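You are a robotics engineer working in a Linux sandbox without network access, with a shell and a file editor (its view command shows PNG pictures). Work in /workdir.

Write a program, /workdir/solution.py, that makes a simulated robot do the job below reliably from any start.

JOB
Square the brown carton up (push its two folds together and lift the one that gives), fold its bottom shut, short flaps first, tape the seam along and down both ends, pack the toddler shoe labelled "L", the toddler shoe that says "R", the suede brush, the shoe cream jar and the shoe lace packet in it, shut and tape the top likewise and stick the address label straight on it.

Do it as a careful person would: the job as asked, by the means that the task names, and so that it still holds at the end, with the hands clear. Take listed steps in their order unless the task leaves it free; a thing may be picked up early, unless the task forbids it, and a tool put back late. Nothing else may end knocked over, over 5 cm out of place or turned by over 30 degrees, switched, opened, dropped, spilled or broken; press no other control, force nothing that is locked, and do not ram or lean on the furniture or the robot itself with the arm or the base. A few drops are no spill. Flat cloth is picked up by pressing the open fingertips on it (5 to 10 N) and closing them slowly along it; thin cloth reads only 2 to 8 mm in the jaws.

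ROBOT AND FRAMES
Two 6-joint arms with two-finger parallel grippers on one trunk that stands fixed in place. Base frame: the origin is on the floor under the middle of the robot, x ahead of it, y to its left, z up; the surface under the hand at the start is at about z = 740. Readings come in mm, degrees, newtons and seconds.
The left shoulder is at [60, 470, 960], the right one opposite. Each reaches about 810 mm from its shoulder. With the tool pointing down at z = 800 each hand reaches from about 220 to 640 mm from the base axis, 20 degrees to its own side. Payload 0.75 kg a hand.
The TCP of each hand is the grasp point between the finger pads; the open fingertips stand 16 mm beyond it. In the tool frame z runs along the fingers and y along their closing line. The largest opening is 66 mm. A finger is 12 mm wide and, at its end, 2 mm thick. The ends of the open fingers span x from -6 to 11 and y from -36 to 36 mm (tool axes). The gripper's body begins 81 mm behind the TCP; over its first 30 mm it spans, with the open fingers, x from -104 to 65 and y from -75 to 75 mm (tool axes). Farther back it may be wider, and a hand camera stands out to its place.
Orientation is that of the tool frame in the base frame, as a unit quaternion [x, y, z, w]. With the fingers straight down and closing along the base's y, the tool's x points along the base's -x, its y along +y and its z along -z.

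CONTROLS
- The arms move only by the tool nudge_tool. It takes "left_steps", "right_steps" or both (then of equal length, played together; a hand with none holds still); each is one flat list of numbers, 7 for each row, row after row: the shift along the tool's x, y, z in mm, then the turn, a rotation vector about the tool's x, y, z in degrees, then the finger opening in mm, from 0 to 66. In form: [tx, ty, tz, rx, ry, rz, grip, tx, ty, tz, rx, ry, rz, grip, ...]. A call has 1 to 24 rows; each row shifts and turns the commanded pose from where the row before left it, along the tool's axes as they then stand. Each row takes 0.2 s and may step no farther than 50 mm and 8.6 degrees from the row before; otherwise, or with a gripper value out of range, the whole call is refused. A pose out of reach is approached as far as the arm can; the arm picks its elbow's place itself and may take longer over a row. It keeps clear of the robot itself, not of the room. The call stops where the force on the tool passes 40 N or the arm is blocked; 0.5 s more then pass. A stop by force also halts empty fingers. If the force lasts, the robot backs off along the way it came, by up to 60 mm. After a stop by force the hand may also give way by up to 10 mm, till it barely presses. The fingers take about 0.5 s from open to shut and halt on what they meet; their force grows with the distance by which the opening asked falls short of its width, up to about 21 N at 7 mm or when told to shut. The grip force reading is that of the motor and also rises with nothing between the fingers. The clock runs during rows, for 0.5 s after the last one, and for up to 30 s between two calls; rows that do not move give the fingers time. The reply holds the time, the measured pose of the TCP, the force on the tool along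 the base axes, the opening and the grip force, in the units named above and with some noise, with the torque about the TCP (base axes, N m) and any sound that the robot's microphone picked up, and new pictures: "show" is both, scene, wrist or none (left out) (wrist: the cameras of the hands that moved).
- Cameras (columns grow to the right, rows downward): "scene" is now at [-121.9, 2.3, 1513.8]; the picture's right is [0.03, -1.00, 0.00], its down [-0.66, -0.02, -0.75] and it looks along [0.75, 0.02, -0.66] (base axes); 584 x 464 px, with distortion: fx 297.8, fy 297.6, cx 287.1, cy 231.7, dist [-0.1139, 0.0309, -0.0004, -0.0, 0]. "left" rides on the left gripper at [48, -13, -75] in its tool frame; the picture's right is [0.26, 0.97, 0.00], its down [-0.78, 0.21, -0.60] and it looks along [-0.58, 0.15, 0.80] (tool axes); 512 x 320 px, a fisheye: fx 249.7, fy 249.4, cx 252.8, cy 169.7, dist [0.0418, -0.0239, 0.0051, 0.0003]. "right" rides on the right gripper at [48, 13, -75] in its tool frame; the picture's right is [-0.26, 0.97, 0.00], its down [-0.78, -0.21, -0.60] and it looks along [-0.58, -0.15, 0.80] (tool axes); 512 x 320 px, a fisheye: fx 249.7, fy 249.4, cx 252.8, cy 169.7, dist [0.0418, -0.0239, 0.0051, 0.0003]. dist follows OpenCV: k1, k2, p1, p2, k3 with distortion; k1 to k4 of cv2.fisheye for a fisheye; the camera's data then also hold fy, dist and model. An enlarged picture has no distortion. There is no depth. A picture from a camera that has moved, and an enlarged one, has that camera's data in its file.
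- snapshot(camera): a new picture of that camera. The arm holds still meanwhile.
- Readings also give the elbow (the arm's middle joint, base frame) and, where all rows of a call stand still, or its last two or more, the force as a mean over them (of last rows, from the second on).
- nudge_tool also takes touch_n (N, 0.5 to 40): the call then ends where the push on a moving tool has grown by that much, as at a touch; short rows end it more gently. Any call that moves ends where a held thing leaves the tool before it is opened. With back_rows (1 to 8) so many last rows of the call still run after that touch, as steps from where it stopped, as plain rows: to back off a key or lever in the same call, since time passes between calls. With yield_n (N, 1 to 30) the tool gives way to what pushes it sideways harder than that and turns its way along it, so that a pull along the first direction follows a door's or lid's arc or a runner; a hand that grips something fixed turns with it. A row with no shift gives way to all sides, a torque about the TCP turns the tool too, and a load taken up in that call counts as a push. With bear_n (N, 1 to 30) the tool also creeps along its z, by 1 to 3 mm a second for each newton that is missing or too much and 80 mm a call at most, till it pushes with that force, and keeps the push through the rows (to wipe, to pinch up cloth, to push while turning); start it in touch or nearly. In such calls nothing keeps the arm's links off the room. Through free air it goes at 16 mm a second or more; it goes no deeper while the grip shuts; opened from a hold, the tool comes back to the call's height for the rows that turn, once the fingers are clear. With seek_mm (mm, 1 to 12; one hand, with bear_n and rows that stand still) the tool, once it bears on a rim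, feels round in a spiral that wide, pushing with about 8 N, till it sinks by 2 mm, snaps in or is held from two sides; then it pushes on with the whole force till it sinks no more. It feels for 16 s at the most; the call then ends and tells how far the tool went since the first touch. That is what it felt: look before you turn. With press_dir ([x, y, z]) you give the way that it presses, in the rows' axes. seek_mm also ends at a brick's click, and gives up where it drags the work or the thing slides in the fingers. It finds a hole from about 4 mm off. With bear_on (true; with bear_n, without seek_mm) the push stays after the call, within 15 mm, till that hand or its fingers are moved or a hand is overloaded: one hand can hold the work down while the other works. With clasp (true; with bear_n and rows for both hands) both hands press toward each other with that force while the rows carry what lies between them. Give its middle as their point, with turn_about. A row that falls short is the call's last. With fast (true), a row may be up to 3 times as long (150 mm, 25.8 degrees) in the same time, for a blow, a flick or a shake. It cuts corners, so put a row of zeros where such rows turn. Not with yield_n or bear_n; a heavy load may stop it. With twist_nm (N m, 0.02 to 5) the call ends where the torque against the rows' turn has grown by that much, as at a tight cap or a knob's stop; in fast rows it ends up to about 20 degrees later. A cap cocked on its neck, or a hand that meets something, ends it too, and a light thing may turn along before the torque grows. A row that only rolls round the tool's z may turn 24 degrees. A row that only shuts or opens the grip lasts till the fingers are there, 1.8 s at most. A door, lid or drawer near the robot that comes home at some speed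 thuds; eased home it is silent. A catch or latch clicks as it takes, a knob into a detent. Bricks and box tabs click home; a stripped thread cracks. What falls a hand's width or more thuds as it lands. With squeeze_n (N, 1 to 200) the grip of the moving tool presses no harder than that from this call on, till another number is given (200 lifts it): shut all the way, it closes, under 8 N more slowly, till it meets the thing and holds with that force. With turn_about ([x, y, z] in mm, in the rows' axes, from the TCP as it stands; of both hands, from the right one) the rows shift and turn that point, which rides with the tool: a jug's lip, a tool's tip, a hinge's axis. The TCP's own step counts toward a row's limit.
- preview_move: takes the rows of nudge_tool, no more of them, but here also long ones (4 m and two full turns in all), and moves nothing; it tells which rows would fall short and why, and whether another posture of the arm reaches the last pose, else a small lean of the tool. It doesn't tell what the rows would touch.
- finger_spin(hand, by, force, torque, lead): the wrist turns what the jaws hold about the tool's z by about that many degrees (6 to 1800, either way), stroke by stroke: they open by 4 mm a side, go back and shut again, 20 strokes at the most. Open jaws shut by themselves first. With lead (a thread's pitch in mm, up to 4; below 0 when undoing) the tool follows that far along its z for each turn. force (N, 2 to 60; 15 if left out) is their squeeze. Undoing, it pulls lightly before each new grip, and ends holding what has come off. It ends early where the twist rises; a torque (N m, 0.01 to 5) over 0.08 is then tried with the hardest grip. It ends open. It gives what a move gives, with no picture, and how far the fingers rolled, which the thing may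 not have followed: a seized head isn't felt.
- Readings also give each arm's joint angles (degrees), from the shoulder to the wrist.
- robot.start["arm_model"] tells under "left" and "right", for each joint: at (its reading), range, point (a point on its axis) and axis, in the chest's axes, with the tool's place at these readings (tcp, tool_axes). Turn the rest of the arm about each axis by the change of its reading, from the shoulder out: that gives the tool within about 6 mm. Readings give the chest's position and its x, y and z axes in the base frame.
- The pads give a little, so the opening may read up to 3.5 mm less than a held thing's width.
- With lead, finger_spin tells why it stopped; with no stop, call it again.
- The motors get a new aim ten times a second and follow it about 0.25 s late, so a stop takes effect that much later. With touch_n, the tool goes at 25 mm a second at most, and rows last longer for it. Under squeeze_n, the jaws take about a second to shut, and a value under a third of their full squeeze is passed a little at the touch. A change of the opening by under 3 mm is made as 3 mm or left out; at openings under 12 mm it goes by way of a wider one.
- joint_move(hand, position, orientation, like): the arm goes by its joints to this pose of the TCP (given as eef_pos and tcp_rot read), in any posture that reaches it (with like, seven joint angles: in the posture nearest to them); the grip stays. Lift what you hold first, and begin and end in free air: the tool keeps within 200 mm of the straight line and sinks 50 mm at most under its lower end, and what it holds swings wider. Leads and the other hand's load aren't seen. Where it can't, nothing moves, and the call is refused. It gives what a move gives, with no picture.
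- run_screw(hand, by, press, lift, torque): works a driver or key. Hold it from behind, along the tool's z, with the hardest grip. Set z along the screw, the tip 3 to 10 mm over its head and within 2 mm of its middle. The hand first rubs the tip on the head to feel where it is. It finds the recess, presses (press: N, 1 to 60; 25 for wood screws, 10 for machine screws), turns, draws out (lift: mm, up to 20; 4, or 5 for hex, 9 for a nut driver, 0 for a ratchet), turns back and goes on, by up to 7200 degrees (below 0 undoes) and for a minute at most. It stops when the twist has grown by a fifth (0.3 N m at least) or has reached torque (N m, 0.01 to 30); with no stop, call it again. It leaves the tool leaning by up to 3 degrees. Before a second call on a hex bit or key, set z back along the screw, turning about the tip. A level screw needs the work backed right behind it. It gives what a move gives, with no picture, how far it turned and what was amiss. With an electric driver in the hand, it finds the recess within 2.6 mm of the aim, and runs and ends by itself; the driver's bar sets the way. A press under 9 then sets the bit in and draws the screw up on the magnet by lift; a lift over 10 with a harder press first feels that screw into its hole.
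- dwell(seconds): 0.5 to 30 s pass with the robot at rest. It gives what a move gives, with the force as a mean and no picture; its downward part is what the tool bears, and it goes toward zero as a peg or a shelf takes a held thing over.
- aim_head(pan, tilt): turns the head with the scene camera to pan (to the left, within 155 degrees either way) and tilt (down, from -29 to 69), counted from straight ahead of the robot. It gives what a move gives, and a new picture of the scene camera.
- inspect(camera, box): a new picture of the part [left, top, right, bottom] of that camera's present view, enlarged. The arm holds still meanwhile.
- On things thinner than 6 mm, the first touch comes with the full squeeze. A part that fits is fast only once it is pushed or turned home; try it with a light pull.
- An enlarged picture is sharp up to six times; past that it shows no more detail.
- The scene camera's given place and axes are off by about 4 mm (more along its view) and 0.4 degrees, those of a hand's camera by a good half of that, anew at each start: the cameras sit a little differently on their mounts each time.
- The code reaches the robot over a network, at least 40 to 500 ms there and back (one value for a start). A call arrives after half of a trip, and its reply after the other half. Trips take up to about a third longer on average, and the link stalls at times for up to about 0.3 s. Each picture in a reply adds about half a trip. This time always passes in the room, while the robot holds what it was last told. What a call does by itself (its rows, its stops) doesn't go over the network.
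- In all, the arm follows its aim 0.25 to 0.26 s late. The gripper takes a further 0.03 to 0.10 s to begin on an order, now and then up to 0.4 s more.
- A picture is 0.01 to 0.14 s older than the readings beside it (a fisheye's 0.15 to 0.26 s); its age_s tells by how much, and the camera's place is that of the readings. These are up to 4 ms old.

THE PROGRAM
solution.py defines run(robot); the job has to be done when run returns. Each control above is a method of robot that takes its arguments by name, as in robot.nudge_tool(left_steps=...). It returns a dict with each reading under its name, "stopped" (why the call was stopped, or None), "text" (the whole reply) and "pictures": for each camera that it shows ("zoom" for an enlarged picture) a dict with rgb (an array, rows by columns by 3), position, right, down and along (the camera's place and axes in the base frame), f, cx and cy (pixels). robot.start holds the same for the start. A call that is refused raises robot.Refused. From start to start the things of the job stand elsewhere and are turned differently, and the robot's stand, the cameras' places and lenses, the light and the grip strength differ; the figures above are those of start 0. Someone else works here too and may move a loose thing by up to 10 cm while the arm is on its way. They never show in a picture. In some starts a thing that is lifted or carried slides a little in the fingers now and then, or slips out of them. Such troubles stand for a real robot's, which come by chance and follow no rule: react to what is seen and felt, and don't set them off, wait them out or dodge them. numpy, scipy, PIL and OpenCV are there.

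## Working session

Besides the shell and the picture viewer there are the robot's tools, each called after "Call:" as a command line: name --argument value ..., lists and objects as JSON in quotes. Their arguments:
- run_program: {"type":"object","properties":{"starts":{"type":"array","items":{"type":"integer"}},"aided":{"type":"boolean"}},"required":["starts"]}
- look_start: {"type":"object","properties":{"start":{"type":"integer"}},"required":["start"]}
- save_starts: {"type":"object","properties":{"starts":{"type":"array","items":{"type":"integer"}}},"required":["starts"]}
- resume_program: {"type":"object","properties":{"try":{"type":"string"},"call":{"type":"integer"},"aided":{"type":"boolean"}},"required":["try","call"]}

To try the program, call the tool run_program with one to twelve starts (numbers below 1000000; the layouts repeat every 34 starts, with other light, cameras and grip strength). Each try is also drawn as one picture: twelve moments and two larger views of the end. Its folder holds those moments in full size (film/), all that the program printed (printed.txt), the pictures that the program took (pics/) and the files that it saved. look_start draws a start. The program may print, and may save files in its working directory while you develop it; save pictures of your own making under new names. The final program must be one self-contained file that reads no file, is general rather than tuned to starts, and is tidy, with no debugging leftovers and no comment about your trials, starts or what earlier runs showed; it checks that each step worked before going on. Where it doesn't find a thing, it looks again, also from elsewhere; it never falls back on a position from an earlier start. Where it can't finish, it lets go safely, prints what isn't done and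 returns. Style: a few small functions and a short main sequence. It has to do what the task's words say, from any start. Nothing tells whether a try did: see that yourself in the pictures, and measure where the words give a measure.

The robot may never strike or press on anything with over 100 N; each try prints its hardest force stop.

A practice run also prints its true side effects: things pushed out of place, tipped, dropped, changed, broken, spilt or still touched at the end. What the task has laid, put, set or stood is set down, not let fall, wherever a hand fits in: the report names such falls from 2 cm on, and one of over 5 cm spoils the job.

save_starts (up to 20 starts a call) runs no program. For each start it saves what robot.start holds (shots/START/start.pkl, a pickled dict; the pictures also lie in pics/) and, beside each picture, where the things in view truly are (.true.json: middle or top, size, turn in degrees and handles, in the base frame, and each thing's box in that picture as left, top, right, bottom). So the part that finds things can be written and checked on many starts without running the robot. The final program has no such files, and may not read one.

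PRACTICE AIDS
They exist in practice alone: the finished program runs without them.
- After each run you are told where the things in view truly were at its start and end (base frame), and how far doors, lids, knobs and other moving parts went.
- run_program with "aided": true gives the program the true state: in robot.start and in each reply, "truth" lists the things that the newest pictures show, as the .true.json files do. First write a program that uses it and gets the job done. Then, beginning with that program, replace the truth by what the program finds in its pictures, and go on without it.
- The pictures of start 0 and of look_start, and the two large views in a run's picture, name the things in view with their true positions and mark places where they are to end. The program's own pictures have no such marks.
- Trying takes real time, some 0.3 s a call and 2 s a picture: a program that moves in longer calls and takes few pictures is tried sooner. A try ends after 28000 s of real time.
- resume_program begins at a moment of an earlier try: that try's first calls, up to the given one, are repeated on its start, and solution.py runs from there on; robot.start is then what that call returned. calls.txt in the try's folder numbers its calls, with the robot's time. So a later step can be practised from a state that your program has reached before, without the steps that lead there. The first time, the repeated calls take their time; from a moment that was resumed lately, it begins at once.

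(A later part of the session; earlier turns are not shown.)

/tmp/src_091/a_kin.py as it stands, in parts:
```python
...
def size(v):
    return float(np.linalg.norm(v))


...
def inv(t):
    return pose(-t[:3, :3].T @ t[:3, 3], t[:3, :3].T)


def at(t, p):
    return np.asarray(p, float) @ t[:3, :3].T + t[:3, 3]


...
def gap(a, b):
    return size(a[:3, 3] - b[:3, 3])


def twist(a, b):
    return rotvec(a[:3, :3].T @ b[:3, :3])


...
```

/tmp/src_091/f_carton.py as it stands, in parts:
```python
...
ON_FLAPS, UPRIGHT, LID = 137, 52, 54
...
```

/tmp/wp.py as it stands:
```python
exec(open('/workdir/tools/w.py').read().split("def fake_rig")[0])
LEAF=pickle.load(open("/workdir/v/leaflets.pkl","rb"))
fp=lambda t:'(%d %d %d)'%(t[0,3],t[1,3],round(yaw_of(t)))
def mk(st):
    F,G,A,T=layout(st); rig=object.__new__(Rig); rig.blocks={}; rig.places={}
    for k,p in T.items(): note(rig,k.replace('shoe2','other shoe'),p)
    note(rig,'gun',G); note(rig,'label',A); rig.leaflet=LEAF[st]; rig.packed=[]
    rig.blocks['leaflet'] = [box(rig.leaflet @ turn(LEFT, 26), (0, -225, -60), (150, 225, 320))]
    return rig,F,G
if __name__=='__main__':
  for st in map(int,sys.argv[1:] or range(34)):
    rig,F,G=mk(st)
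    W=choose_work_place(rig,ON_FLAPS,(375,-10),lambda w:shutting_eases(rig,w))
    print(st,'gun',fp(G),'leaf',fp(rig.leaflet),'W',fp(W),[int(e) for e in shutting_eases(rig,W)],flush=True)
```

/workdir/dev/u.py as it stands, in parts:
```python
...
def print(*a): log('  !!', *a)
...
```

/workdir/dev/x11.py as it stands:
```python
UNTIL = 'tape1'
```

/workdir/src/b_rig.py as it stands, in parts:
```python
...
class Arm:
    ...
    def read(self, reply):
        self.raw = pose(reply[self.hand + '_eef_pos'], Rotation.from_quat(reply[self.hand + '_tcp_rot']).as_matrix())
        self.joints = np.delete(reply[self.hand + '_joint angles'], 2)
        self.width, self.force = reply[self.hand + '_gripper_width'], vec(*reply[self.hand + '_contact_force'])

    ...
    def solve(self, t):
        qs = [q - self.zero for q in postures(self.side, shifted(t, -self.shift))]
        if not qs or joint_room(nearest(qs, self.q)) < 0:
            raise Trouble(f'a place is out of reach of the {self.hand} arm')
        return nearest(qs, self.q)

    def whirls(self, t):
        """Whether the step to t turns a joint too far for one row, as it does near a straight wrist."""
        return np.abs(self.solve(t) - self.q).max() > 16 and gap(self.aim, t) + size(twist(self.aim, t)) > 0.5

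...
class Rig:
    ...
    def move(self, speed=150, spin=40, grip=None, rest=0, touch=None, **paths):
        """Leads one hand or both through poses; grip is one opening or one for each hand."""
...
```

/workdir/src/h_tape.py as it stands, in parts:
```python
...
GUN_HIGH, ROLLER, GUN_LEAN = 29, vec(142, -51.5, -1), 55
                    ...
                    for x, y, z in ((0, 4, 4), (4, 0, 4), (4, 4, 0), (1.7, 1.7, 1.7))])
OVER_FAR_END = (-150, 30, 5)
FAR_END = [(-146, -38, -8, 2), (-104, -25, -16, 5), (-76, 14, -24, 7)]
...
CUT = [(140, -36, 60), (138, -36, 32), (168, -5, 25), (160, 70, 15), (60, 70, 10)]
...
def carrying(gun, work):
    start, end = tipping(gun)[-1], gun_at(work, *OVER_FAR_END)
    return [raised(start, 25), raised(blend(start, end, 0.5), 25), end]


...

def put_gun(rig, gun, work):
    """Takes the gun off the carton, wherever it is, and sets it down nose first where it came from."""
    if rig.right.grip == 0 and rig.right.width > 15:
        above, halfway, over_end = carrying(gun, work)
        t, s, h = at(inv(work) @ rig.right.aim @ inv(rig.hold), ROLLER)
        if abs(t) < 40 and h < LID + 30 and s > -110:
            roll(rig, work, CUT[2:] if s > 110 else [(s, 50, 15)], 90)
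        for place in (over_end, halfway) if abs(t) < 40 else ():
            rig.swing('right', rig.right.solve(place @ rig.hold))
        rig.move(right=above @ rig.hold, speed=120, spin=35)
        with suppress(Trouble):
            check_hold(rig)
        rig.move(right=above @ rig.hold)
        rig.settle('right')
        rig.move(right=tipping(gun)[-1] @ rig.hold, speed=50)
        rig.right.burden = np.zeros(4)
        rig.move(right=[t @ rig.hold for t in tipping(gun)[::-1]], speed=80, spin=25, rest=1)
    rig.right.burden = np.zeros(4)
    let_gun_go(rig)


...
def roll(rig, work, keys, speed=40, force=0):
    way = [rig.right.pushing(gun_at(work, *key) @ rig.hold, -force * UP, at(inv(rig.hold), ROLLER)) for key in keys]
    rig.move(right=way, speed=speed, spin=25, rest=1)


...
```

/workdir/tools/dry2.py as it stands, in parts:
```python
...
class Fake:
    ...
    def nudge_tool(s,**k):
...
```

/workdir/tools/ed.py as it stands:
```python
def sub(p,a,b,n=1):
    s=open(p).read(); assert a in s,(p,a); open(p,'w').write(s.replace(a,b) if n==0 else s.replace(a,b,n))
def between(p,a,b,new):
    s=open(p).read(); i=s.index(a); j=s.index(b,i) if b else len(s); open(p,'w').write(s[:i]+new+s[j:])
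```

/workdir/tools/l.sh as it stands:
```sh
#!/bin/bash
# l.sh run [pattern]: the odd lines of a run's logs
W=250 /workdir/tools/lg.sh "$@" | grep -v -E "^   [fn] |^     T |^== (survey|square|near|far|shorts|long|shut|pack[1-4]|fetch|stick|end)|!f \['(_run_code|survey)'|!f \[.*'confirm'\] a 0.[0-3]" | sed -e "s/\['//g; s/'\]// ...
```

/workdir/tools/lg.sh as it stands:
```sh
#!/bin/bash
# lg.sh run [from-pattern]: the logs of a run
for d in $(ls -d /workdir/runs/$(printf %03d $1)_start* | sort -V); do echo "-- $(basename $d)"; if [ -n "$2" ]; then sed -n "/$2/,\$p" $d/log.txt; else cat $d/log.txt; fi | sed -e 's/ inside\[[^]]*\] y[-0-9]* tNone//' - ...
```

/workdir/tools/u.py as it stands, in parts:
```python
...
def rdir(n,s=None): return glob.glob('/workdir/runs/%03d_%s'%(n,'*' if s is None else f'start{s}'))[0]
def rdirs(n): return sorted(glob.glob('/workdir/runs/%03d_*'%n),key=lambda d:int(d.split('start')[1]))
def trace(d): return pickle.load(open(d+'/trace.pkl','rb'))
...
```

```bash
cd /workdir && cat > /tmp/e.py <<'E'
exec(open('/workdir/tools/ed.py').read())
between('src/h_tape.py','def put_gun','        with suppress(Trouble):\n            check_hold','''def put_gun(rig, gun, work):
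    """Takes the gun off the carton, wherever it is, and sets it down nose first where it came from."""
    if rig.right.grip == 0 and rig.right.width > 15:
        above, *way = carrying(gun, work)
        t, s, h = at(inv(work) @ rig.right.aim @ inv(rig.hold), ROLLER)
        if abs(t) < 50 and h < LID + 30 and s > -110:
            roll(rig, work, CUT[2:] if s > 110 else [(s, 50, 15, -30)], 90)
        rig.move(right=[t @ rig.hold for t in way[::-1] * int(abs(t) < 50) + [above]], speed=120, spin=35)
''')
sub('src/h_tape.py','OVER_FAR_END = (-150, 30, 5)','OVER_FAR_END = (-150, 30, 5, -35)')
E
python3 /tmp/e.py && python3 /tmp/wp.py 29 28 26 5 0 && python3 tools/mk.py u.py,x11.py 88_63 shut1
```

```text
29 gun (456 -154 -1) leaf (645 100 -2) W (365 35 62) [3, 14, 5, 18, 32, 44, 14, 35, 33]
28 gun (474 -173 -8) leaf (655 215 -8) W (375 20 62) [14, 12, 16, 17, 32, 41, 17, 36, 26]
26 gun (386 -211 5) leaf (672 82 0) W (375 20 62) [11, 12, 16, 17, 32, 41, 17, 36, 26]
5 gun (455 -198 5) leaf (741 95 0) W (375 20 62) [12, 12, 16, 17, 32, 41, 17, 36, 26]
0 gun (478 -304 5) leaf (655 90 -2) W (375 -10 62) [19, 24, 24, 23, 31, 39, 28, 38, 14]
088_start63 call 185
```

Call:
resume_program --try "088_start63" --call 185 --aided true

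```text
start 63: the program ran to its end; ended at 492 s after 102 calls; force stops 4, the hardest at 40 N; side effects: pc carton front bottom is still touched; pc carton back bottom is still touched; picture: runs/093_start63/film.png
truly, at the start (base frame, mm): toddler shoe middle [348.0, 482.0, 762.0], turned -11.0 degrees; brown carton inside top [380.0, 196.0, 828.0], turned -85.0 degrees; toddler shoe middle [586.0, 264.0, 762.0], turned 94.0 degrees; suede brush middle [485.0, 428.0, 754.0], turned 140.0 degrees; shoe cream jar middle [406.0, 583.0, 759.0], turned 140.0 degrees; shoe lace packet middle [600.0, 451.0, 751.0], turned 154.0 degrees; address label middle [394.0, -378.0, 815.0], turned -116.0 degrees; brown carton back bottom flap middle [347.0, 23.0, 752.0], turned to 0.0 degrees (shut 90.0, open 0.0); brown carton back wall middle [440.0, 31.0, 752.0], turned to 178.0 degrees (shut 90.0, open 0.0); brown carton front bottom flap middle [331.0, 192.0, 742.0], turned to 0.0 degrees (shut 90.0, open 0.0); brown carton left bottom flap middle [332.0, 227.0, 749.0], turned to 0.0 degrees (shut 90.0, open 0.0); brown carton back top flap middle [534.0, 40.0, 752.0], turned to 0.0 degrees (shut 90.0, open 0.0); red tape gun middle [456.0, -154.0, 769.0], turned -1.0 degrees; brown carton left wall middle [421.0, 235.0, 749.0], turned to 2.0 degrees (shut 90.0, open 0.0); brown carton left top flap middle [511.0, 244.0, 749.0], turned to 0.0 degrees (shut 90.0, open 0.0)
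truly, at the end (base frame, mm): brown carton middle [326.0, -41.0, 876.0], turned -23.0 degrees; toddler shoe middle [348.0, 482.0, 762.0], turned -11.0 degrees; brown carton inside top [359.0, 39.0, 921.0], turned -23.0 degrees; toddler shoe middle [586.0, 264.0, 762.0], turned 94.0 degrees; suede brush middle [485.0, 428.0, 754.0], turned 140.0 degrees; shoe cream jar middle [406.0, 583.0, 759.0], turned 140.0 degrees; shoe lace packet middle [600.0, 451.0, 751.0], turned 154.0 degrees; address label middle [394.0, -378.0, 815.0], turned -116.0 degrees; brown carton left bottom flap middle [289.0, 67.0, 923.0], turned to 90.0 degrees (shut 90.0, open 0.0); brown carton front bottom flap middle [342.0, -1.0, 927.0], turned to 90.3 degrees (shut 90.0, open 0.0); brown carton back bottom flap middle [382.0, 76.0, 927.0], turned to 90.3 degrees (shut 90.0, open 0.0); brown carton left wall middle [250.0, 85.0, 876.0], turned to 87.7 degrees (shut 90.0, open 0.0); brown carton right bottom flap middle [436.0, 8.0, 923.0], turned to 90.0 degrees (shut 90.0, open 0.0); brown carton left top flap middle [250.0, 85.0, 786.0], turned to 0.0 degrees (shut 90.0, open 0.0); brown carton right wall middle [475.0, -10.0, 876.0], turned to 87.7 degrees (shut 90.0, open 0.0); brown carton front top flap middle [328.0, -36.0, 782.0], turned to 6.6 degrees (shut 90.0, open 0.0)
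truly, parts that move: brown carton back bottom flap turns from 90 (shut) to 0 (open) degrees: 0 at the start, 0 to 90.3 on the way, 90.3 at the end; brown carton back wall turns from 90 (shut) to 0 (open) degrees: 178 at the start, 92.3 to 178 on the way, 92.3 at the end; brown carton front bottom flap turns from 90 (shut) to 0 (open) degrees: 0 at the start, 0 to 90.3 on the way, 90.3 at the end; brown carton left bottom flap turns from 90 (shut) to 0 (open) degrees: 0 at the start, 0 to 90 on the way, 90 at the end; brown carton back top flap turns from 90 (shut) to 0 (open) degrees: 0 at the start, 0 to 1.5 on the way, 1 at the end; brown carton left wall turns from 90 (shut) to 0 (open) degrees: 2 at the start, 2 to 87.7 on the way, 87.7 at the end; brown carton left top flap turns from 90 (shut) to 0 (open) degrees: 0 at the start, 0 to 0 on the way, 0 at the end; brown carton right bottom flap turns from 90 (shut) to 0 (open) degrees: 90 at the start, 88.9 to 90 on the way, 90 at the end
```

```bash
cd /workdir && tools/l.sh 93 | cut -c1-160 | head -12; cat > /tmp/q.py <<'E'
exec(open('/workdir/tools/u.py').read())
for e in trace(rdir(int(sys.argv[1]),sys.argv[2])):
    if int(sys.argv[3])<=e['n']<=int(sys.argv[4]): r=e['r']; print(e['n'],e['at'][-3:],np.round(r['right_eef_pos']),np.round(np.delete(r['right_joint angles'],2)),r.get('right_contact_force'),r.get('time_s'),r.get('heard'),(r['stopped'] or '')[60:330])
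E
python3 /tmp/q.py 93 63 195 204
```

```text
-- 093_start63
 !n look_closely gun (455 -151 0) moved 19 err [-0.4 2.8 0.6]
 #199 STOP roll_tape:dev_roll:roll:move stopped in row 6 (right hand): the force on the tool passed its limit at 40 N
 #200 STOP __exit__:or_else:put_gun:move stopped in row 4 (right hand): the force on the tool passed its limit at 40 N
 #201 STOP __exit__:or_else:put_gun:move stopped in row 4 (right hand): the force on the tool passed its limit at 40 N
 #202 STOP __exit__:or_else:put_gun:move stopped in row 4 (right hand): the force on the tool passed its limit at 40 N
 !! tape the bottom: stopped in row 6 (right hand): the force on the tool passed its limit at 40 N
 #207 STOP attempt:withdraw:let_go:move stopped in row 22 (right hand): the force on the tool changed by as much as was asked; the commanded pose now lies on th
 > carry
 !f confirm_flaps:confirm a 0.48 (359 39 67) moved 7 err [0.4 3.3 0.4] [47 85 47 85] sh -2.9
 !! tape the bottom: the gun is not where it was
 !! tape the bottom: not to be found: gun
195 ['take_gun', 'lift_gun', 'move'] [ 504.  -45. 1161.] [ 36.  22.  58.  32.  51. -46.] [2.3, 0.5, -9.3] 334.9 None 
196 ['check_hold', 'dev_f', 'snap'] [ 504.  -45. 1161.] [ 36.  22.  58.  32.  51. -46.] [2.8, 2.3, -8.0] 335.7 None 
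197 ['dev_roll', 'roll', 'move'] [ 555.  -26. 1086.] [ 32.  37.  49.  46.  53. -48.] [-15.8, -9.2, -8.6] 337.8 None 
198 ['dev_roll', 'roll', 'move'] [ 549.  -26. 1113.] [ 30.  41.  38.  50.  63. -37.] [-13.1, -12.2, -10.6] 340.0 rip 
199 ['dev_roll', 'roll', 'move'] [ 556.  -22. 1075.] [ 32.  41.  42.  43.  58. -42.] [-13.2, -8.4, -9.3] 341.7 snap its limit at 40 N (the readings are from after the stop); the commanded pose is now the measured one
200 ['or_else', 'put_gun', 'move'] [ 554.  -22. 1047.] [ 32.  41.  47.  42.  56. -44.] [-13.1, -6.8, -6.6] 342.9 None its limit at 40 N (the readings are from after the stop); the commanded pose is now the measured one
201 ['or_else', 'put_gun', 'move'] [ 553.  -25. 1022.] [ 33.  41.  50.  42.  54. -45.] [-12.8, -7.2, -8.3] 344.2 None its limit at 40 N (the readings are from after the stop); the commanded pose is now the measured one
202 ['or_else', 'put_gun', 'move'] [ 551.  -26. 1006.] [ 33.  41.  53.  41.  53. -46.] [-13.6, -7.1, -7.3] 345.5 None its limit at 40 N (the readings are from after the stop); the commanded pose is now the measured one
203 ['attempt', 'withdraw', 'move'] [ 551.  -25. 1007.] [ 33.  41.  52.  41.  53. -46.] [-11.1, -6.6, -5.9] 346.9 None 
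204 ['attempt', 'withdraw', 'move'] [ 551.  -25. 1007.] [ 33.  41.  52.  41.  53. -46.] [-9.5, -6.0, -6.2] 347.8 None 
```

```bash
cd /workdir && cat > /tmp/e.py <<'E'
exec(open('/workdir/tools/ed.py').read())
between('src/b_rig.py','    def whirls','    def lead','''    def whirls(self, t):
        """Whether the step to t turns a joint too far for one row: a straight wrist, or a straight elbow, whose drag under load reads as a push."""
        q, most = self.solve(t), np.full(6, 16.0)
        if self.burden[3]:
            most[2] = np.interp(q[2], (46, 70), (1.5, 16))
        return (np.abs(q - self.q) > most).any() and gap(self.aim, t) + size(twist(self.aim, t)) > 0.5

''')
E
python3 /tmp/e.py; grep -n burden src/*.py | cut -c1-140; python3 tools/mk.py u.py,x11.py 88_63 shut1
```

```text
src/b_rig.py:12:        self.grip, self.burden, self.cargo = 66.0, np.zeros(4), np.zeros((0, 3))
src/b_rig.py:41:        if self.burden[3]:
src/b_rig.py:52:        held = torques(self.side, f, self.burden[:3], -UP * self.burden[3])
src/h_tape.py:120:    rig.right.burden = vec(*at(inv(rig.hold), (25, 0, -4)), 4)
src/h_tape.py:138:        rig.right.burden = np.zeros(4)
src/h_tape.py:140:    rig.right.burden = np.zeros(4)
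src/k_main.py:214:                arm.burden, arm.cargo = np.zeros(4), np.zeros((0, 3))
088_start63 call 185
```

Call:
resume_program --try "088_start63" --call 185 --aided true

```text
start 63: the program ran to its end; ended at 503 s after 105 calls; force stops 4, the hardest at 40 N; side effects: pc carton front bottom is still touched; pc carton back bottom is still touched; picture: runs/094_start63/film.png
truly, at the start (base frame, mm): toddler shoe middle [348.0, 482.0, 762.0], turned -11.0 degrees; brown carton inside top [380.0, 196.0, 828.0], turned -85.0 degrees; toddler shoe middle [586.0, 264.0, 762.0], turned 94.0 degrees; suede brush middle [485.0, 428.0, 754.0], turned 140.0 degrees; shoe cream jar middle [406.0, 583.0, 759.0], turned 140.0 degrees; shoe lace packet middle [600.0, 451.0, 751.0], turned 154.0 degrees; address label middle [394.0, -378.0, 815.0], turned -116.0 degrees; brown carton back bottom flap middle [347.0, 23.0, 752.0], turned to 0.0 degrees (shut 90.0, open 0.0); brown carton back wall middle [440.0, 31.0, 752.0], turned to 178.0 degrees (shut 90.0, open 0.0); brown carton front bottom flap middle [331.0, 192.0, 742.0], turned to 0.0 degrees (shut 90.0, open 0.0); brown carton left bottom flap middle [332.0, 227.0, 749.0], turned to 0.0 degrees (shut 90.0, open 0.0); brown carton back top flap middle [534.0, 40.0, 752.0], turned to 0.0 degrees (shut 90.0, open 0.0); red tape gun middle [456.0, -154.0, 769.0], turned -1.0 degrees; brown carton left wall middle [421.0, 235.0, 749.0], turned to 2.0 degrees (shut 90.0, open 0.0); brown carton left top flap middle [511.0, 244.0, 749.0], turned to 0.0 degrees (shut 90.0, open 0.0)
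truly, at the end (base frame, mm): brown carton middle [322.0, -40.0, 876.0], turned -23.0 degrees; toddler shoe middle [348.0, 482.0, 762.0], turned -11.0 degrees; brown carton inside top [355.0, 40.0, 921.0], turned -23.0 degrees; toddler shoe middle [586.0, 264.0, 762.0], turned 94.0 degrees; suede brush middle [485.0, 428.0, 754.0], turned 140.0 degrees; shoe cream jar middle [406.0, 583.0, 759.0], turned 140.0 degrees; shoe lace packet middle [600.0, 451.0, 751.0], turned 154.0 degrees; address label middle [394.0, -378.0, 815.0], turned -116.0 degrees; brown carton left bottom flap middle [285.0, 68.0, 923.0], turned to 90.0 degrees (shut 90.0, open 0.0); brown carton front bottom flap middle [338.0, 0.0, 926.0], turned to 90.3 degrees (shut 90.0, open 0.0); brown carton back bottom flap middle [378.0, 78.0, 927.0], turned to 90.3 degrees (shut 90.0, open 0.0); brown carton left wall middle [246.0, 86.0, 876.0], turned to 87.7 degrees (shut 90.0, open 0.0); brown carton right bottom flap middle [431.0, 10.0, 923.0], turned to 90.0 degrees (shut 90.0, open 0.0); brown carton left top flap middle [246.0, 86.0, 786.0], turned to 0.0 degrees (shut 90.0, open 0.0); brown carton right wall middle [470.0, -8.0, 876.0], turned to 87.7 degrees (shut 90.0, open 0.0); brown carton front top flap middle [324.0, -34.0, 782.0], turned to 7.5 degrees (shut 90.0, open 0.0)
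truly, parts that move: brown carton back bottom flap turns from 90 (shut) to 0 (open) degrees: 0 at the start, 0 to 90.3 on the way, 90.3 at the end; brown carton back wall turns from 90 (shut) to 0 (open) degrees: 178 at the start, 92.3 to 178 on the way, 92.3 at the end; brown carton front bottom flap turns from 90 (shut) to 0 (open) degrees: 0 at the start, 0 to 90.3 on the way, 90.3 at the end; brown carton left bottom flap turns from 90 (shut) to 0 (open) degrees: 0 at the start, 0 to 90 on the way, 90 at the end; brown carton back top flap turns from 90 (shut) to 0 (open) degrees: 0 at the start, -0.1 to 1.5 on the way, -0.1 at the end; brown carton left wall turns from 90 (shut) to 0 (open) degrees: 2 at the start, 2 to 87.7 on the way, 87.7 at the end; brown carton left top flap turns from 90 (shut) to 0 (open) degrees: 0 at the start, 0 to 0 on the way, 0 at the end; brown carton right bottom flap turns from 90 (shut) to 0 (open) degrees: 90 at the start, 88.9 to 90 on the way, 90 at the end
```

```bash
cd /workdir && python3 /tmp/q.py 94 63 195 206 | cut -c1-170; grep STOP runs/094*/log.txt | cut -c1-110; python3 - <<'E'
exec(open('/workdir/tools/u.py').read())
T=trace(rdir(94,63))
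for e in T:
    if e['r'].get('stopped') and 'right_steps' in e.get('args',e.get('a',{})):
        print(np.reshape(e.get('args',e.get('a'))['right_steps'],(-1,7)).round(1)[:12]); break
else: print(T[5].keys())
E
```

```text
195 ['grasp_gun', 'jaws', 'move'] [ 408. -174.  766.] [ 51.  33. 113. -67.  28. -69.] [-4.4, -2.8, 4.7] 328.3 None 
196 ['take_gun', 'lift_gun', 'move'] [ 414. -167.  916.] [  34.   37.   66.   14.   95. -149.] [-12.5, -7.4, -5.2] 331.9 None 
197 ['take_gun', 'lift_gun', 'move'] [ 506.  -45. 1161.] [ 36.  22.  58.  33.  51. -46.] [1.8, 1.2, -8.2] 336.9 None 
198 ['check_hold', 'dev_f', 'snap'] [ 506.  -44. 1162.] [ 36.  22.  58.  32.  51. -46.] [2.3, 1.0, -7.8] 337.7 None 
199 ['dev_roll', 'roll', 'move'] [ 555.  -26. 1083.] [ 32.  36.  50.  47.  52. -49.] [-15.5, -9.8, -9.5] 339.8 None 
200 ['dev_roll', 'roll', 'move'] [ 549.  -25. 1111.] [ 30.  41.  39.  51.  62. -38.] [-6.1, -8.8, -7.7] 342.8 rip, rip 
201 ['dev_roll', 'roll', 'move'] [ 557.  -25. 1085.] [ 32.  40.  42.  44.  59. -42.] [-3.3, -2.2, -4.3] 345.0 snap its limit at 40 N (the readings are from after the stop
202 ['or_else', 'put_gun', 'move'] [ 558.  -24. 1074.] [ 32.  40.  43.  44.  58. -42.] [-0.1, 0.8, -1.6] 346.8 None its limit at 40 N (the readings are from after the sto
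203 ['or_else', 'put_gun', 'move'] [ 557.  -25. 1055.] [ 32.  40.  47.  44.  56. -44.] [-15.1, -9.4, -9.7] 348.4 None its limit at 40 N (the readings are from after the s
204 ['or_else', 'put_gun', 'move'] [ 555.  -28. 1027.] [ 32.  40.  51.  44.  54. -46.] [-13.1, -5.9, -7.0] 349.6 None its limit at 40 N (the readings are from after the s
205 ['attempt', 'withdraw', 'move'] [ 555.  -27. 1028.] [ 32.  40.  51.  44.  54. -46.] [-10.2, -5.9, -7.8] 351.0 None 
206 ['attempt', 'withdraw', 'move'] [ 555.  -27. 1028.] [ 32.  40.  51.  44.  54. -46.] [-9.4, -6.0, -5.4] 352.0 None 
   #201 STOP ['roll_tape', 'dev_roll', 'roll', 'move'] stopped in row 8 (right hand): the force on the tool pa
   #202 STOP ['__exit__', 'or_else', 'put_gun', 'move'] stopped in row 5 (right hand): the force on the tool p
   #203 STOP ['__exit__', 'or_else', 'put_gun', 'move'] stopped in row 5 (right hand): the force on the tool p
   #204 STOP ['__exit__', 'or_else', 'put_gun', 'move'] stopped in row 4 (right hand): the force on the tool p
   #210 STOP ['attempt', 'withdraw', 'let_go', 'move'] stopped in row 17 (right hand): the force on the tool c
dict_keys(['n', 'name', 'at', 'kw', 'aim', 'q', 'r', 'pics'])
```

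```bash
cd /workdir && cat > solution.py <<'E'
import numpy as np
from scipy.spatial.transform import Rotation
def run(robot):
    r = robot.start
    robot.inspect(camera='scene', box=[200, 60, 460, 270])
    for n in range(22):
        R = Rotation.from_quat(r['right_tcp_rot']).as_matrix()
        d = R.T @ np.array([0, 0, 5.0])
        r = robot.nudge_tool(right_steps=[*d, 0, 0, 0, 0], show='wrist' if n in (0, 8) else 'none')
        print(n, np.round(r['right_eef_pos']), np.round(np.delete(r['right_joint angles'], 2), 1), r['right_contact_force'], r['right_wrist_torque'], (r['stopped'] or '')[:30])
        if r['stopped']: break
    robot.inspect(camera='scene', box=[200, 60, 460, 270])
E
```

```text
(no output)
```

Call:
resume_program --try "094_start63" --call 201

```text
start 63: the program ran to its end; ended at 363 s after 24 calls; force stops 1, the hardest at 40 N; side effects: pc gun is still touched; pc carton back bottom is still touched; pc carton front bottom is still touched; picture: runs/095_start63/film.png
truly, at the start (base frame, mm): toddler shoe middle [348.0, 482.0, 762.0], turned -11.0 degrees; brown carton inside top [380.0, 196.0, 828.0], turned -85.0 degrees; toddler shoe middle [586.0, 264.0, 762.0], turned 94.0 degrees; suede brush middle [485.0, 428.0, 754.0], turned 140.0 degrees; shoe cream jar middle [406.0, 583.0, 759.0], turned 140.0 degrees; shoe lace packet middle [600.0, 451.0, 751.0], turned 154.0 degrees; address label middle [394.0, -378.0, 815.0], turned -116.0 degrees; brown carton back bottom flap middle [347.0, 23.0, 752.0], turned to 0.0 degrees (shut 90.0, open 0.0); brown carton back wall middle [440.0, 31.0, 752.0], turned to 178.0 degrees (shut 90.0, open 0.0); brown carton front bottom flap middle [331.0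, 192.0, 742.0], turned to 0.0 degrees (shut 90.0, open 0.0); brown carton left bottom flap middle [332.0, 227.0, 749.0], turned to 0.0 degrees (shut 90.0, open 0.0); brown carton back top flap middle [534.0, 40.0, 752.0], turned to 0.0 degrees (shut 90.0, open 0.0); red tape gun middle [456.0, -154.0, 769.0], turned -1.0 degrees; brown carton left wall middle [421.0, 235.0, 749.0], turned to 2.0 degrees (shut 90.0, open 0.0); brown carton left top flap middle [511.0, 244.0, 749.0], turned to 0.0 degrees (shut 90.0, open 0.0)
truly, at the end (base frame, mm): brown carton middle [326.0, -30.0, 876.0], turned -22.0 degrees; toddler shoe middle [348.0, 482.0, 762.0], turned -11.0 degrees; brown carton inside top [358.0, 51.0, 921.0], turned -22.0 degrees; toddler shoe middle [586.0, 264.0, 762.0], turned 94.0 degrees; suede brush middle [485.0, 428.0, 754.0], turned 140.0 degrees; shoe cream jar middle [406.0, 583.0, 759.0], turned 140.0 degrees; shoe lace packet middle [600.0, 451.0, 751.0], turned 154.0 degrees; address label middle [394.0, -378.0, 815.0], turned -116.0 degrees; brown carton left bottom flap middle [288.0, 78.0, 923.0], turned to 89.7 degrees (shut 90.0, open 0.0); brown carton front bottom flap middle [342.0, 10.0, 929.0], turned to 88.1 degrees (shut 90.0, open 0.0); brown carton back bottom flap middle [381.0, 89.0, 928.0], turned to 88.2 degrees (shut 90.0, open 0.0); red tape gun middle [558.0, -32.0, 1065.0], turned 169.0 degrees; brown carton left wall middle [248.0, 95.0, 876.0], turned to 87.7 degrees (shut 90.0, open 0.0); brown carton right bottom flap middle [435.0, 22.0, 923.0], turned to 89.7 degrees (shut 90.0, open 0.0); brown carton back wall middle [397.0, 129.0, 876.0], turned to 92.3 degrees (shut 90.0, open 0.0); brown carton left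 top flap middle [248.0, 95.0, 787.0], turned to 0.0 degrees (shut 90.0, open 0.0)
truly, parts that move: brown carton back bottom flap turns from 90 (shut) to 0 (open) degrees: 0 at the start, 0 to 90.3 on the way, 88.2 at the end; brown carton back wall turns from 90 (shut) to 0 (open) degrees: 178 at the start, 92.3 to 178 on the way, 92.3 at the end; brown carton front bottom flap turns from 90 (shut) to 0 (open) degrees: 0 at the start, 0 to 90.3 on the way, 88.1 at the end; brown carton left bottom flap turns from 90 (shut) to 0 (open) degrees: 0 at the start, 0 to 90 on the way, 89.7 at the end; brown carton back top flap turns from 90 (shut) to 0 (open) degrees: 0 at the start, 0 to 0 on the way, 0 at the end; brown carton left wall turns from 90 (shut) to 0 (open) degrees: 2 at the start, 2 to 87.7 on the way, 87.7 at the end; brown carton left top flap turns from 90 (shut) to 0 (open) degrees: 0 at the start, 0 to 0 on the way, 0 at the end; brown carton right bottom flap turns from 90 (shut) to 0 (open) degrees: 90 at the start, 89.7 to 90 on the way, 89.7 at the end
0 [ 556.  -25. 1090.] [ 31.6  40.4  40.6  43.7  59.5 -41.2] [-17.1, -9.8, -9.8] [0.2, -0.12, -0.12] 
1 [ 555.  -25. 1097.] [ 31.6  40.5  39.1  43.3  60.4 -40.3] [-17.2, -10.4, -11.5] [0.21, -0.14, -0.13] 
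2 [ 556.  -25. 1102.] [ 31.6  40.8  37.7  42.8  61.2 -39.3] [-18.3, -10.0, -10.4] [0.21, -0.13, -0.1] 
3 [ 555.  -25. 1107.] [ 31.6  41.3  35.7  42.3  62.3 -38.3] [-17.4, -10.2, -11.1] [0.22, -0.07, -0.13] 
4 [ 555.  -26. 1112.] [ 31.5  41.7  33.9  41.9  63.4 -37.2] [-17.5, -10.3, -11.5] [0.22, -0.06, -0.14] 
5 [ 555.  -26. 1117.] [ 31.5  42.3  31.9  41.5  64.4 -36.2] [-17.6, -10.5, -11.3] [0.25, -0.09, -0.09] 
6 [ 556.  -26. 1123.] [ 31.5  43.6  28.4  40.8  66.1 -34.5] [-17.9, -10.5, -11.9] [0.23, -0.1, -0.12] 
7 [ 556.  -26. 1127.] [ 31.5  44.5  25.8  40.4  67.4 -33.3] [-16.7, -9.6, -10.9] [0.22, -0.09, -0.07] 
8 [ 558.  -25. 1131.] [ 31.5  47.6  19.1  39.4  70.3 -30.6] [-11.9, -6.1, -7.1] [0.22, -0.12, -0.11] 
9 [ 556.  -26. 1136.] [ 31.5  48.4  16.4  39.   71.6 -29.5] [-9.0, -5.5, -6.6] [0.24, -0.09, -0.1] 
10 [ 556.  -26. 1136.] [ 31.5  48.4  16.3  39.   71.6 -29.4] [-9.1, -4.4, -5.4] [0.22, -0.12, -0.09] 
11 [ 556.  -26. 1138.] [ 31.5  48.7  15.3  38.9  72.3 -28.9] [-6.0, -3.0, -5.1] [0.22, -0.11, -0.13] 
12 [ 556.  -26. 1138.] [ 31.5  48.8  15.3  38.9  72.3 -28.9] [-5.8, -3.1, -5.9] [0.23, -0.1, -0.07] 
13 [ 555.  -27. 1137.] [ 31.5  49.   14.7  38.7  72.8 -28.5] [-2.4, -1.4, -4.9] [0.23, -0.08, -0.05] 
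14 [ 556.  -28. 1136.] [ 31.5  48.9  14.9  38.3  72.8 -28.2] [-2.6, -1.1, -5.5] [0.22, -0.08, -0.07] 
15 [ 555.  -28. 1136.] [ 31.5  49.1  14.5  38.2  73.2 -27.9] [-1.1, -0.9, -5.9] [0.25, -0.07, -0.08] 
16 [ 555.  -28. 1136.] [ 31.4  49.1  14.5  38.2  73.2 -27.9] [-1.1, -0.1, -4.6] [0.23, -0.1, -0.09] 
17 [ 555.  -29. 1136.] [ 31.4  49.4  13.9  38.   73.6 -27.4] [1.0, 1.0, -5.5] [0.22, -0.09, -0.07] 
18 [ 555.  -29. 1136.] [ 31.4  49.4  13.9  38.   73.6 -27.4] [1.6, 0.9, -4.3] [0.23, -0.08, -0.05] 
19 [ 555.  -29. 1135.] [ 31.4  49.8  13.   37.9  74.1 -27. ] [3.6, 3.0, -5.5] [0.27, -0.06, -0.09] 
20 [ 555.  -29. 1135.] [ 31.4  49.8  13.1  37.9  74.1 -27. ] [3.4, 1.8, -5.5] [0.26, -0.1, -0.12] 
21 [ 557.  -28. 1123.] [ 31.4  51.7  11.1  37.5  75.3 -25.8] [3.2, 1.5, -9.8] [-0.1, 0.17, 0.19]
```

```bash
cd /workdir && python3 - <<'E'
exec(open('/workdir/tools/u.py').read())
T=trace(rdir(94,63))
for e in T:
    if e['n'] in (201,202): print(np.reshape(e['kw']['right_steps'],(-1,7)).round(1)[:9,:6].tolist())
E
cat > solution.py <<'E'
import numpy as np
from scipy.spatial.transform import Rotation
def run(robot):
    r = robot.start
    for n, d in enumerate([(0, 0, 5)] * 2 + [(-1, -2, 4)] * 4 + [(-2, -4, 2)] * 3 + [(-1, -2, 4)] * 5):
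        R = Rotation.from_quat(r['right_tcp_rot']).as_matrix()
        r = robot.nudge_tool(right_steps=[*(R.T @ np.array(d)), 0, 0, 0, 0])
        print(n, np.round(r['right_eef_pos']), np.round(np.delete(r['right_joint angles'], 2), 1)[:3], r['right_contact_force'], (r['stopped'] or '')[:30])
        if r['stopped']: break
E
```

```text
Traceback (most recent call last):
  File "<stdin>", line 4, in <module>
TypeError: 'NoneType' object is not subscriptable
```

Call:
resume_program --try "094_start63" --call 201

```text
start 63: the program ran to its end; ended at 356 s after 14 calls; force stops 1, the hardest at 40 N; side effects: pc gun is still touched; pc carton back bottom is still touched; pc carton front bottom is still touched; picture: runs/096_start63/film.png
truly, at the start (base frame, mm): toddler shoe middle [348.0, 482.0, 762.0], turned -11.0 degrees; brown carton inside top [380.0, 196.0, 828.0], turned -85.0 degrees; toddler shoe middle [586.0, 264.0, 762.0], turned 94.0 degrees; suede brush middle [485.0, 428.0, 754.0], turned 140.0 degrees; shoe cream jar middle [406.0, 583.0, 759.0], turned 140.0 degrees; shoe lace packet middle [600.0, 451.0, 751.0], turned 154.0 degrees; address label middle [394.0, -378.0, 815.0], turned -116.0 degrees; brown carton back bottom flap middle [347.0, 23.0, 752.0], turned to 0.0 degrees (shut 90.0, open 0.0); brown carton back wall middle [440.0, 31.0, 752.0], turned to 178.0 degrees (shut 90.0, open 0.0); brown carton front bottom flap middle [331.0, 192.0, 742.0], turned to 0.0 degrees (shut 90.0, open 0.0); brown carton left bottom flap middle [332.0, 227.0, 749.0], turned to 0.0 degrees (shut 90.0, open 0.0); brown carton back top flap middle [534.0, 40.0, 752.0], turned to 0.0 degrees (shut 90.0, open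 0.0); red tape gun middle [456.0, -154.0, 769.0], turned -1.0 degrees; brown carton left wall middle [421.0, 235.0, 749.0], turned to 2.0 degrees (shut 90.0, open 0.0); brown carton left top flap middle [511.0, 244.0, 749.0], turned to 0.0 degrees (shut 90.0, open 0.0)
truly, at the end (base frame, mm): brown carton middle [326.0, -30.0, 876.0], turned -22.0 degrees; toddler shoe middle [348.0, 482.0, 762.0], turned -11.0 degrees; brown carton inside top [358.0, 51.0, 921.0], turned -22.0 degrees; toddler shoe middle [586.0, 264.0, 762.0], turned 94.0 degrees; suede brush middle [485.0, 428.0, 754.0], turned 140.0 degrees; shoe cream jar middle [406.0, 583.0, 759.0], turned 140.0 degrees; shoe lace packet middle [600.0, 451.0, 751.0], turned 154.0 degrees; address label middle [394.0, -378.0, 815.0], turned -116.0 degrees; brown carton left bottom flap middle [288.0, 78.0, 923.0], turned to 89.7 degrees (shut 90.0, open 0.0); brown carton front bottom flap middle [342.0, 10.0, 928.0], turned to 88.4 degrees (shut 90.0, open 0.0); brown carton back bottom flap middle [381.0, 89.0, 928.0], turned to 88.5 degrees (shut 90.0, open 0.0); red tape gun middle [551.0, -54.0, 1047.0], turned 171.0 degrees; brown carton left wall middle [248.0, 95.0, 876.0], turned to 87.7 degrees (shut 90.0, open 0.0); brown carton right bottom flap middle [435.0, 22.0, 923.0], turned to 89.7 degrees (shut 90.0, open 0.0); brown carton back wall middle [397.0, 129.0, 876.0], turned to 92.3 degrees (shut 90.0, open 0.0); brown carton left top flap middle [248.0, 95.0, 787.0], turned to 0.0 degrees (shut 90.0, open 0.0)
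truly, parts that move: brown carton back bottom flap turns from 90 (shut) to 0 (open) degrees: 0 at the start, 0 to 89.4 on the way, 88.5 at the end; brown carton back wall turns from 90 (shut) to 0 (open) degrees: 178 at the start, 92.3 to 178 on the way, 92.3 at the end; brown carton front bottom flap turns from 90 (shut) to 0 (open) degrees: 0 at the start, 0 to 89.3 on the way, 88.4 at the end; brown carton left bottom flap turns from 90 (shut) to 0 (open) degrees: 0 at the start, 0 to 89.8 on the way, 89.7 at the end; brown carton back top flap turns from 90 (shut) to 0 (open) degrees: 0 at the start, 0 to 0 on the way, 0 at the end; brown carton left wall turns from 90 (shut) to 0 (open) degrees: 2 at the start, 2 to 87.7 on the way, 87.7 at the end; brown carton left top flap turns from 90 (shut) to 0 (open) degrees: 0 at the start, 0 to 0 on the way, 0 at the end; brown carton right bottom flap turns from 90 (shut) to 0 (open) degrees: 89.9 at the start, 89.7 to 89.9 on the way, 89.7 at the end
0 [ 556.  -25. 1090.] [31.6 40.4 40.6] [-17.0, -9.8, -9.7] 
1 [ 556.  -25. 1097.] [31.6 40.5 39.2] [-19.2, -10.1, -10.6] 
2 [ 556.  -26. 1097.] [31.5 40.5 38.9] [-11.2, -6.9, -8.0] 
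3 [ 556.  -28. 1097.] [31.4 40.5 38.9] [-3.6, -1.0, -5.5] 
4 [ 556.  -30. 1097.] [31.2 40.5 38.8] [0.9, 1.8, -4.4] 
5 [ 556.  -31. 1096.] [31.  40.5 38.8] [2.6, 2.1, -4.1] 
6 [ 557.  -34. 1086.] [30.8 40.6 40.1] [20.3, 12.2, 1.0] 
7 [ 555.  -39. 1087.] [30.4 39.3 42. ] [19.9, 11.9, 1.2] 
8 [ 553.  -42. 1089.] [30.2 38.4 43.4] [21.3, 11.2, 1.2] 
9 [ 552.  -43. 1093.] [30.2 37.9 43.6] [16.3, 9.7, -0.6] 
10 [ 552.  -45. 1097.] [30.  37.4 43.7] [13.5, 8.1, -3.2] 
11 [ 550.  -47. 1101.] [29.9 36.9 43.7] [13.7, 7.6, -1.9] 
12 [ 550.  -50. 1105.] [29.7 36.6 43.7] [15.0, 8.9, -1.6] 
13 [ 549.  -52. 1108.] [29.5 36.1 43.9] [11.9, 7.3, -2.8]
```

```bash
cd /workdir && cat > /tmp/q2.py <<'E'
exec(open('/workdir/tools/u.py').read())
for r in range(83,89):
  for d in rdirs(r):
    try: T=trace(d)
    except Exception: continue
    o=[]
    for k,e in enumerate(T):
        a=e.get('at',[''])
        if a[-1]=='snap' and 'lift_gun' in a or a[-3:]==['check_hold','dev_f','snap'] and 'lift_gun' in T[k-1]['at']:
            R=[x for x in T[k:k+9] if x['at'][-2:]==['roll','move']][:3]
            o.append([int(x['r']['right_joint angles'][3]) for x in R]+['STOP']*any(x['r']['stopped'] for x in R))
    if o: print(d[-11:],o)
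E
python3 /tmp/q2.py; sed -n '201,203p' runs/094_start63/calls.txt | cut -c1-700
```

```text
083_start40 [[78, 72, 76], [75, 69, 81]]
083_start44 [[73], [78, 72, 77]]
083_start51 [[62, 55, 65], [51, 39, 44, 'STOP']]
083_start61 [[69, 61, 69], [61, 51, 63], [73, 66, 78], [68, 61, 73]]
083_start70 [[71, 64, 70], [67, 59, 68], [], [58, 50, 62], [78, 71, 81]]
083_start99 [[73, 66, 72], [79, 74, 84]]
088_start28 [[54, 46, 55], [60, 51, 59], [77, 71, 81], [65, 58, 72], [61, 54, 69]]
088_start52 [[70, 61, 69]]
088_start63 [[49, 38, 43, 'STOP']]
201 345.0 s nudge_tool
202 346.8 s nudge_tool
203 348.4 s nudge_tool
```

```bash
cd /workdir && cat > solution.py <<'E'
import numpy as np
from scipy.spatial.transform import Rotation
def run(robot):
    r = robot.start
    def go(ds):
        nonlocal r
        R = Rotation.from_quat(r['right_tcp_rot']).as_matrix()
        r = robot.nudge_tool(right_steps=sum(([*(R.T @ np.array(d)), 0, 0, 0, 0] for d in ds), []))
        print(len(ds), np.round(r['right_eef_pos']), np.round(np.delete(r['right_joint angles'], 2), 1)[:3], r['right_contact_force'], (r['stopped'] or '')[:30])
    go([(0, 0, 5)] * 2)
    for n in (14, 7, 4, 2):
        go([np.array((-20, -40, 40)) / n] * n)
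        if r['stopped']: break
        go([np.array((20, 40, -40)) / 10] * 10)
E
```

```text
(no output)
```

Call:
resume_program --try "094_start63" --call 201

```text
start 63: the program ran to its end; ended at 349 s after 2 calls; force stops 2, the hardest at 40 N; side effects: pc gun is still touched; pc carton back bottom is still touched; pc carton front bottom is still touched; picture: runs/097_start63/film.png
truly, at the start (base frame, mm): toddler shoe middle [348.0, 482.0, 762.0], turned -11.0 degrees; brown carton inside top [380.0, 196.0, 828.0], turned -85.0 degrees; toddler shoe middle [586.0, 264.0, 762.0], turned 94.0 degrees; suede brush middle [485.0, 428.0, 754.0], turned 140.0 degrees; shoe cream jar middle [406.0, 583.0, 759.0], turned 140.0 degrees; shoe lace packet middle [600.0, 451.0, 751.0], turned 154.0 degrees; address label middle [394.0, -378.0, 815.0], turned -116.0 degrees; brown carton back bottom flap middle [347.0, 23.0, 752.0], turned to 0.0 degrees (shut 90.0, open 0.0); brown carton back wall middle [440.0, 31.0, 752.0], turned to 178.0 degrees (shut 90.0, open 0.0); brown carton front bottom flap middle [331.0, 192.0, 742.0], turned to 0.0 degrees (shut 90.0, open 0.0); brown carton left bottom flap middle [332.0, 227.0, 749.0], turned to 0.0 degrees (shut 90.0, open 0.0); brown carton back top flap middle [534.0, 40.0, 752.0], turned to 0.0 degrees (shut 90.0, open 0.0); red tape gun middle [456.0, -154.0, 769.0], turned -1.0 degrees; brown carton left wall middle [421.0, 235.0, 749.0], turned to 2.0 degrees (shut 90.0, open 0.0); brown carton left top flap middle [511.0, 244.0, 749.0], turned to 0.0 degrees (shut 90.0, open 0.0)
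truly, at the end (base frame, mm): brown carton middle [325.0, -30.0, 876.0], turned -22.0 degrees; toddler shoe middle [348.0, 482.0, 762.0], turned -11.0 degrees; brown carton inside top [358.0, 51.0, 921.0], turned -22.0 degrees; toddler shoe middle [586.0, 264.0, 762.0], turned 94.0 degrees; suede brush middle [485.0, 428.0, 754.0], turned 140.0 degrees; shoe cream jar middle [406.0, 583.0, 759.0], turned 140.0 degrees; shoe lace packet middle [600.0, 451.0, 751.0], turned 154.0 degrees; address label middle [394.0, -378.0, 815.0], turned -116.0 degrees; brown carton left bottom flap middle [287.0, 78.0, 923.0], turned to 89.7 degrees (shut 90.0, open 0.0); brown carton front bottom flap middle [342.0, 10.0, 928.0], turned to 88.3 degrees (shut 90.0, open 0.0); brown carton back bottom flap middle [380.0, 89.0, 928.0], turned to 88.4 degrees (shut 90.0, open 0.0); red tape gun middle [557.0, -50.0, 994.0], turned -179.0 degrees; brown carton left wall middle [248.0, 95.0, 876.0], turned to 87.7 degrees (shut 90.0, open 0.0); brown carton right bottom flap middle [435.0, 21.0, 923.0], turned to 89.7 degrees (shut 90.0, open 0.0); brown carton back wall middle [397.0, 129.0, 876.0], turned to 92.3 degrees (shut 90.0, open 0.0); brown carton left top flap middle [248.0, 95.0, 787.0], turned to 0.0 degrees (shut 90.0, open 0.0)
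truly, parts that move: brown carton back bottom flap turns from 90 (shut) to 0 (open) degrees: 0 at the start, 0 to 89.4 on the way, 88.4 at the end; brown carton back wall turns from 90 (shut) to 0 (open) degrees: 178 at the start, 92.3 to 178 on the way, 92.3 at the end; brown carton front bottom flap turns from 90 (shut) to 0 (open) degrees: 0 at the start, 0 to 89.3 on the way, 88.3 at the end; brown carton left bottom flap turns from 90 (shut) to 0 (open) degrees: 0 at the start, 0 to 89.8 on the way, 89.7 at the end; brown carton back top flap turns from 90 (shut) to 0 (open) degrees: 0 at the start, 0 to 0 on the way, 0 at the end; brown carton left wall turns from 90 (shut) to 0 (open) degrees: 2 at the start, 2 to 87.7 on the way, 87.7 at the end; brown carton left top flap turns from 90 (shut) to 0 (open) degrees: 0 at the start, 0 to 0 on the way, 0 at the end; brown carton right bottom flap turns from 90 (shut) to 0 (open) degrees: 89.9 at the start, 89.7 to 89.9 on the way, 89.7 at the end
2 [ 556.  -25. 1098.] [31.6 40.5 38.9] [-18.4, -10.5, -10.1] 
14 [ 558.  -45. 1055.] [29.8 40.  45.7] [-12.2, -7.5, -9.5] stopped in row 10 (right hand)
```

```bash
cd /workdir && cat > solution.py <<'E'
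import numpy as np
from scipy.spatial.transform import Rotation
def run(robot):
    r = robot.start
    def go(ds):
        nonlocal r
        R = Rotation.from_quat(r['right_tcp_rot']).as_matrix()
        r = robot.nudge_tool(right_steps=sum(([*(R.T @ np.array(d)), 0, 0, 0, 0] for d in ds), []))
        print(len(ds), np.round(r['right_eef_pos']), np.round(np.delete(r['right_joint angles'], 2), 1)[:3], r['right_contact_force'], (r['stopped'] or '')[:30])
    go([(0, 0, 0)])
    for n in (14, 7, 3):
        go([np.array((-30, -60, 40)) / n] * n)
        if r['stopped']: break
        go([np.array((3, 6, -4))])
        go([np.array((30, 60, -40)) / 10] * 10)
        go([np.array((-3, -6, 4))])
E
```

```text
(no output)
```

Call:
resume_program --try "094_start63" --call 201

```text
start 63: the program ran to its end; ended at 348 s after 2 calls; force stops 2, the hardest at 40 N; side effects: pc gun is still touched; pc carton back bottom is still touched; pc carton front bottom is still touched; picture: runs/098_start63/film.png
truly, at the start (base frame, mm): toddler shoe middle [348.0, 482.0, 762.0], turned -11.0 degrees; brown carton inside top [380.0, 196.0, 828.0], turned -85.0 degrees; toddler shoe middle [586.0, 264.0, 762.0], turned 94.0 degrees; suede brush middle [485.0, 428.0, 754.0], turned 140.0 degrees; shoe cream jar middle [406.0, 583.0, 759.0], turned 140.0 degrees; shoe lace packet middle [600.0, 451.0, 751.0], turned 154.0 degrees; address label middle [394.0, -378.0, 815.0], turned -116.0 degrees; brown carton back bottom flap middle [347.0, 23.0, 752.0], turned to 0.0 degrees (shut 90.0, open 0.0); brown carton back wall middle [440.0, 31.0, 752.0], turned to 178.0 degrees (shut 90.0, open 0.0); brown carton front bottom flap middle [331.0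, 192.0, 742.0], turned to 0.0 degrees (shut 90.0, open 0.0); brown carton left bottom flap middle [332.0, 227.0, 749.0], turned to 0.0 degrees (shut 90.0, open 0.0); brown carton back top flap middle [534.0, 40.0, 752.0], turned to 0.0 degrees (shut 90.0, open 0.0); red tape gun middle [456.0, -154.0, 769.0], turned -1.0 degrees; brown carton left wall middle [421.0, 235.0, 749.0], turned to 2.0 degrees (shut 90.0, open 0.0); brown carton left top flap middle [511.0, 244.0, 749.0], turned to 0.0 degrees (shut 90.0, open 0.0)
truly, at the end (base frame, mm): brown carton middle [325.0, -30.0, 876.0], turned -22.0 degrees; toddler shoe middle [348.0, 482.0, 762.0], turned -11.0 degrees; brown carton inside top [358.0, 51.0, 921.0], turned -22.0 degrees; toddler shoe middle [586.0, 264.0, 762.0], turned 94.0 degrees; suede brush middle [485.0, 428.0, 754.0], turned 140.0 degrees; shoe cream jar middle [406.0, 583.0, 759.0], turned 140.0 degrees; shoe lace packet middle [600.0, 451.0, 751.0], turned 154.0 degrees; address label middle [394.0, -378.0, 815.0], turned -116.0 degrees; brown carton left bottom flap middle [287.0, 78.0, 923.0], turned to 89.7 degrees (shut 90.0, open 0.0); brown carton front bottom flap middle [342.0, 10.0, 928.0], turned to 88.4 degrees (shut 90.0, open 0.0); brown carton back bottom flap middle [380.0, 89.0, 928.0], turned to 88.5 degrees (shut 90.0, open 0.0); red tape gun middle [556.0, -49.0, 969.0], turned -177.0 degrees; brown carton left wall middle [248.0, 95.0, 876.0], turned to 87.7 degrees (shut 90.0, open 0.0); brown carton right bottom flap middle [435.0, 21.0, 923.0], turned to 89.7 degrees (shut 90.0, open 0.0); brown carton back wall middle [397.0, 129.0, 876.0], turned to 92.3 degrees (shut 90.0, open 0.0); brown carton left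 top flap middle [248.0, 95.0, 787.0], turned to 0.0 degrees (shut 90.0, open 0.0)
truly, parts that move: brown carton back bottom flap turns from 90 (shut) to 0 (open) degrees: 0 at the start, 0 to 89.4 on the way, 88.5 at the end; brown carton back wall turns from 90 (shut) to 0 (open) degrees: 178 at the start, 92.3 to 178 on the way, 92.3 at the end; brown carton front bottom flap turns from 90 (shut) to 0 (open) degrees: 0 at the start, 0 to 89.3 on the way, 88.4 at the end; brown carton left bottom flap turns from 90 (shut) to 0 (open) degrees: 0 at the start, 0 to 89.8 on the way, 89.7 at the end; brown carton back top flap turns from 90 (shut) to 0 (open) degrees: 0 at the start, 0 to 0 on the way, 0 at the end; brown carton left wall turns from 90 (shut) to 0 (open) degrees: 2 at the start, 2 to 87.7 on the way, 87.7 at the end; brown carton left top flap turns from 90 (shut) to 0 (open) degrees: 0 at the start, 0 to 0 on the way, 0 at the end; brown carton right bottom flap turns from 90 (shut) to 0 (open) degrees: 89.9 at the start, 89.7 to 89.9 on the way, 89.7 at the end
1 [ 557.  -24. 1085.] [31.6 40.4 41.5] [-3.8, -1.5, -3.6] 
14 [ 557.  -44. 1031.] [29.9 40.3 49.6] [-12.4, -7.6, -8.9] stopped in row 7 (right hand):
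```

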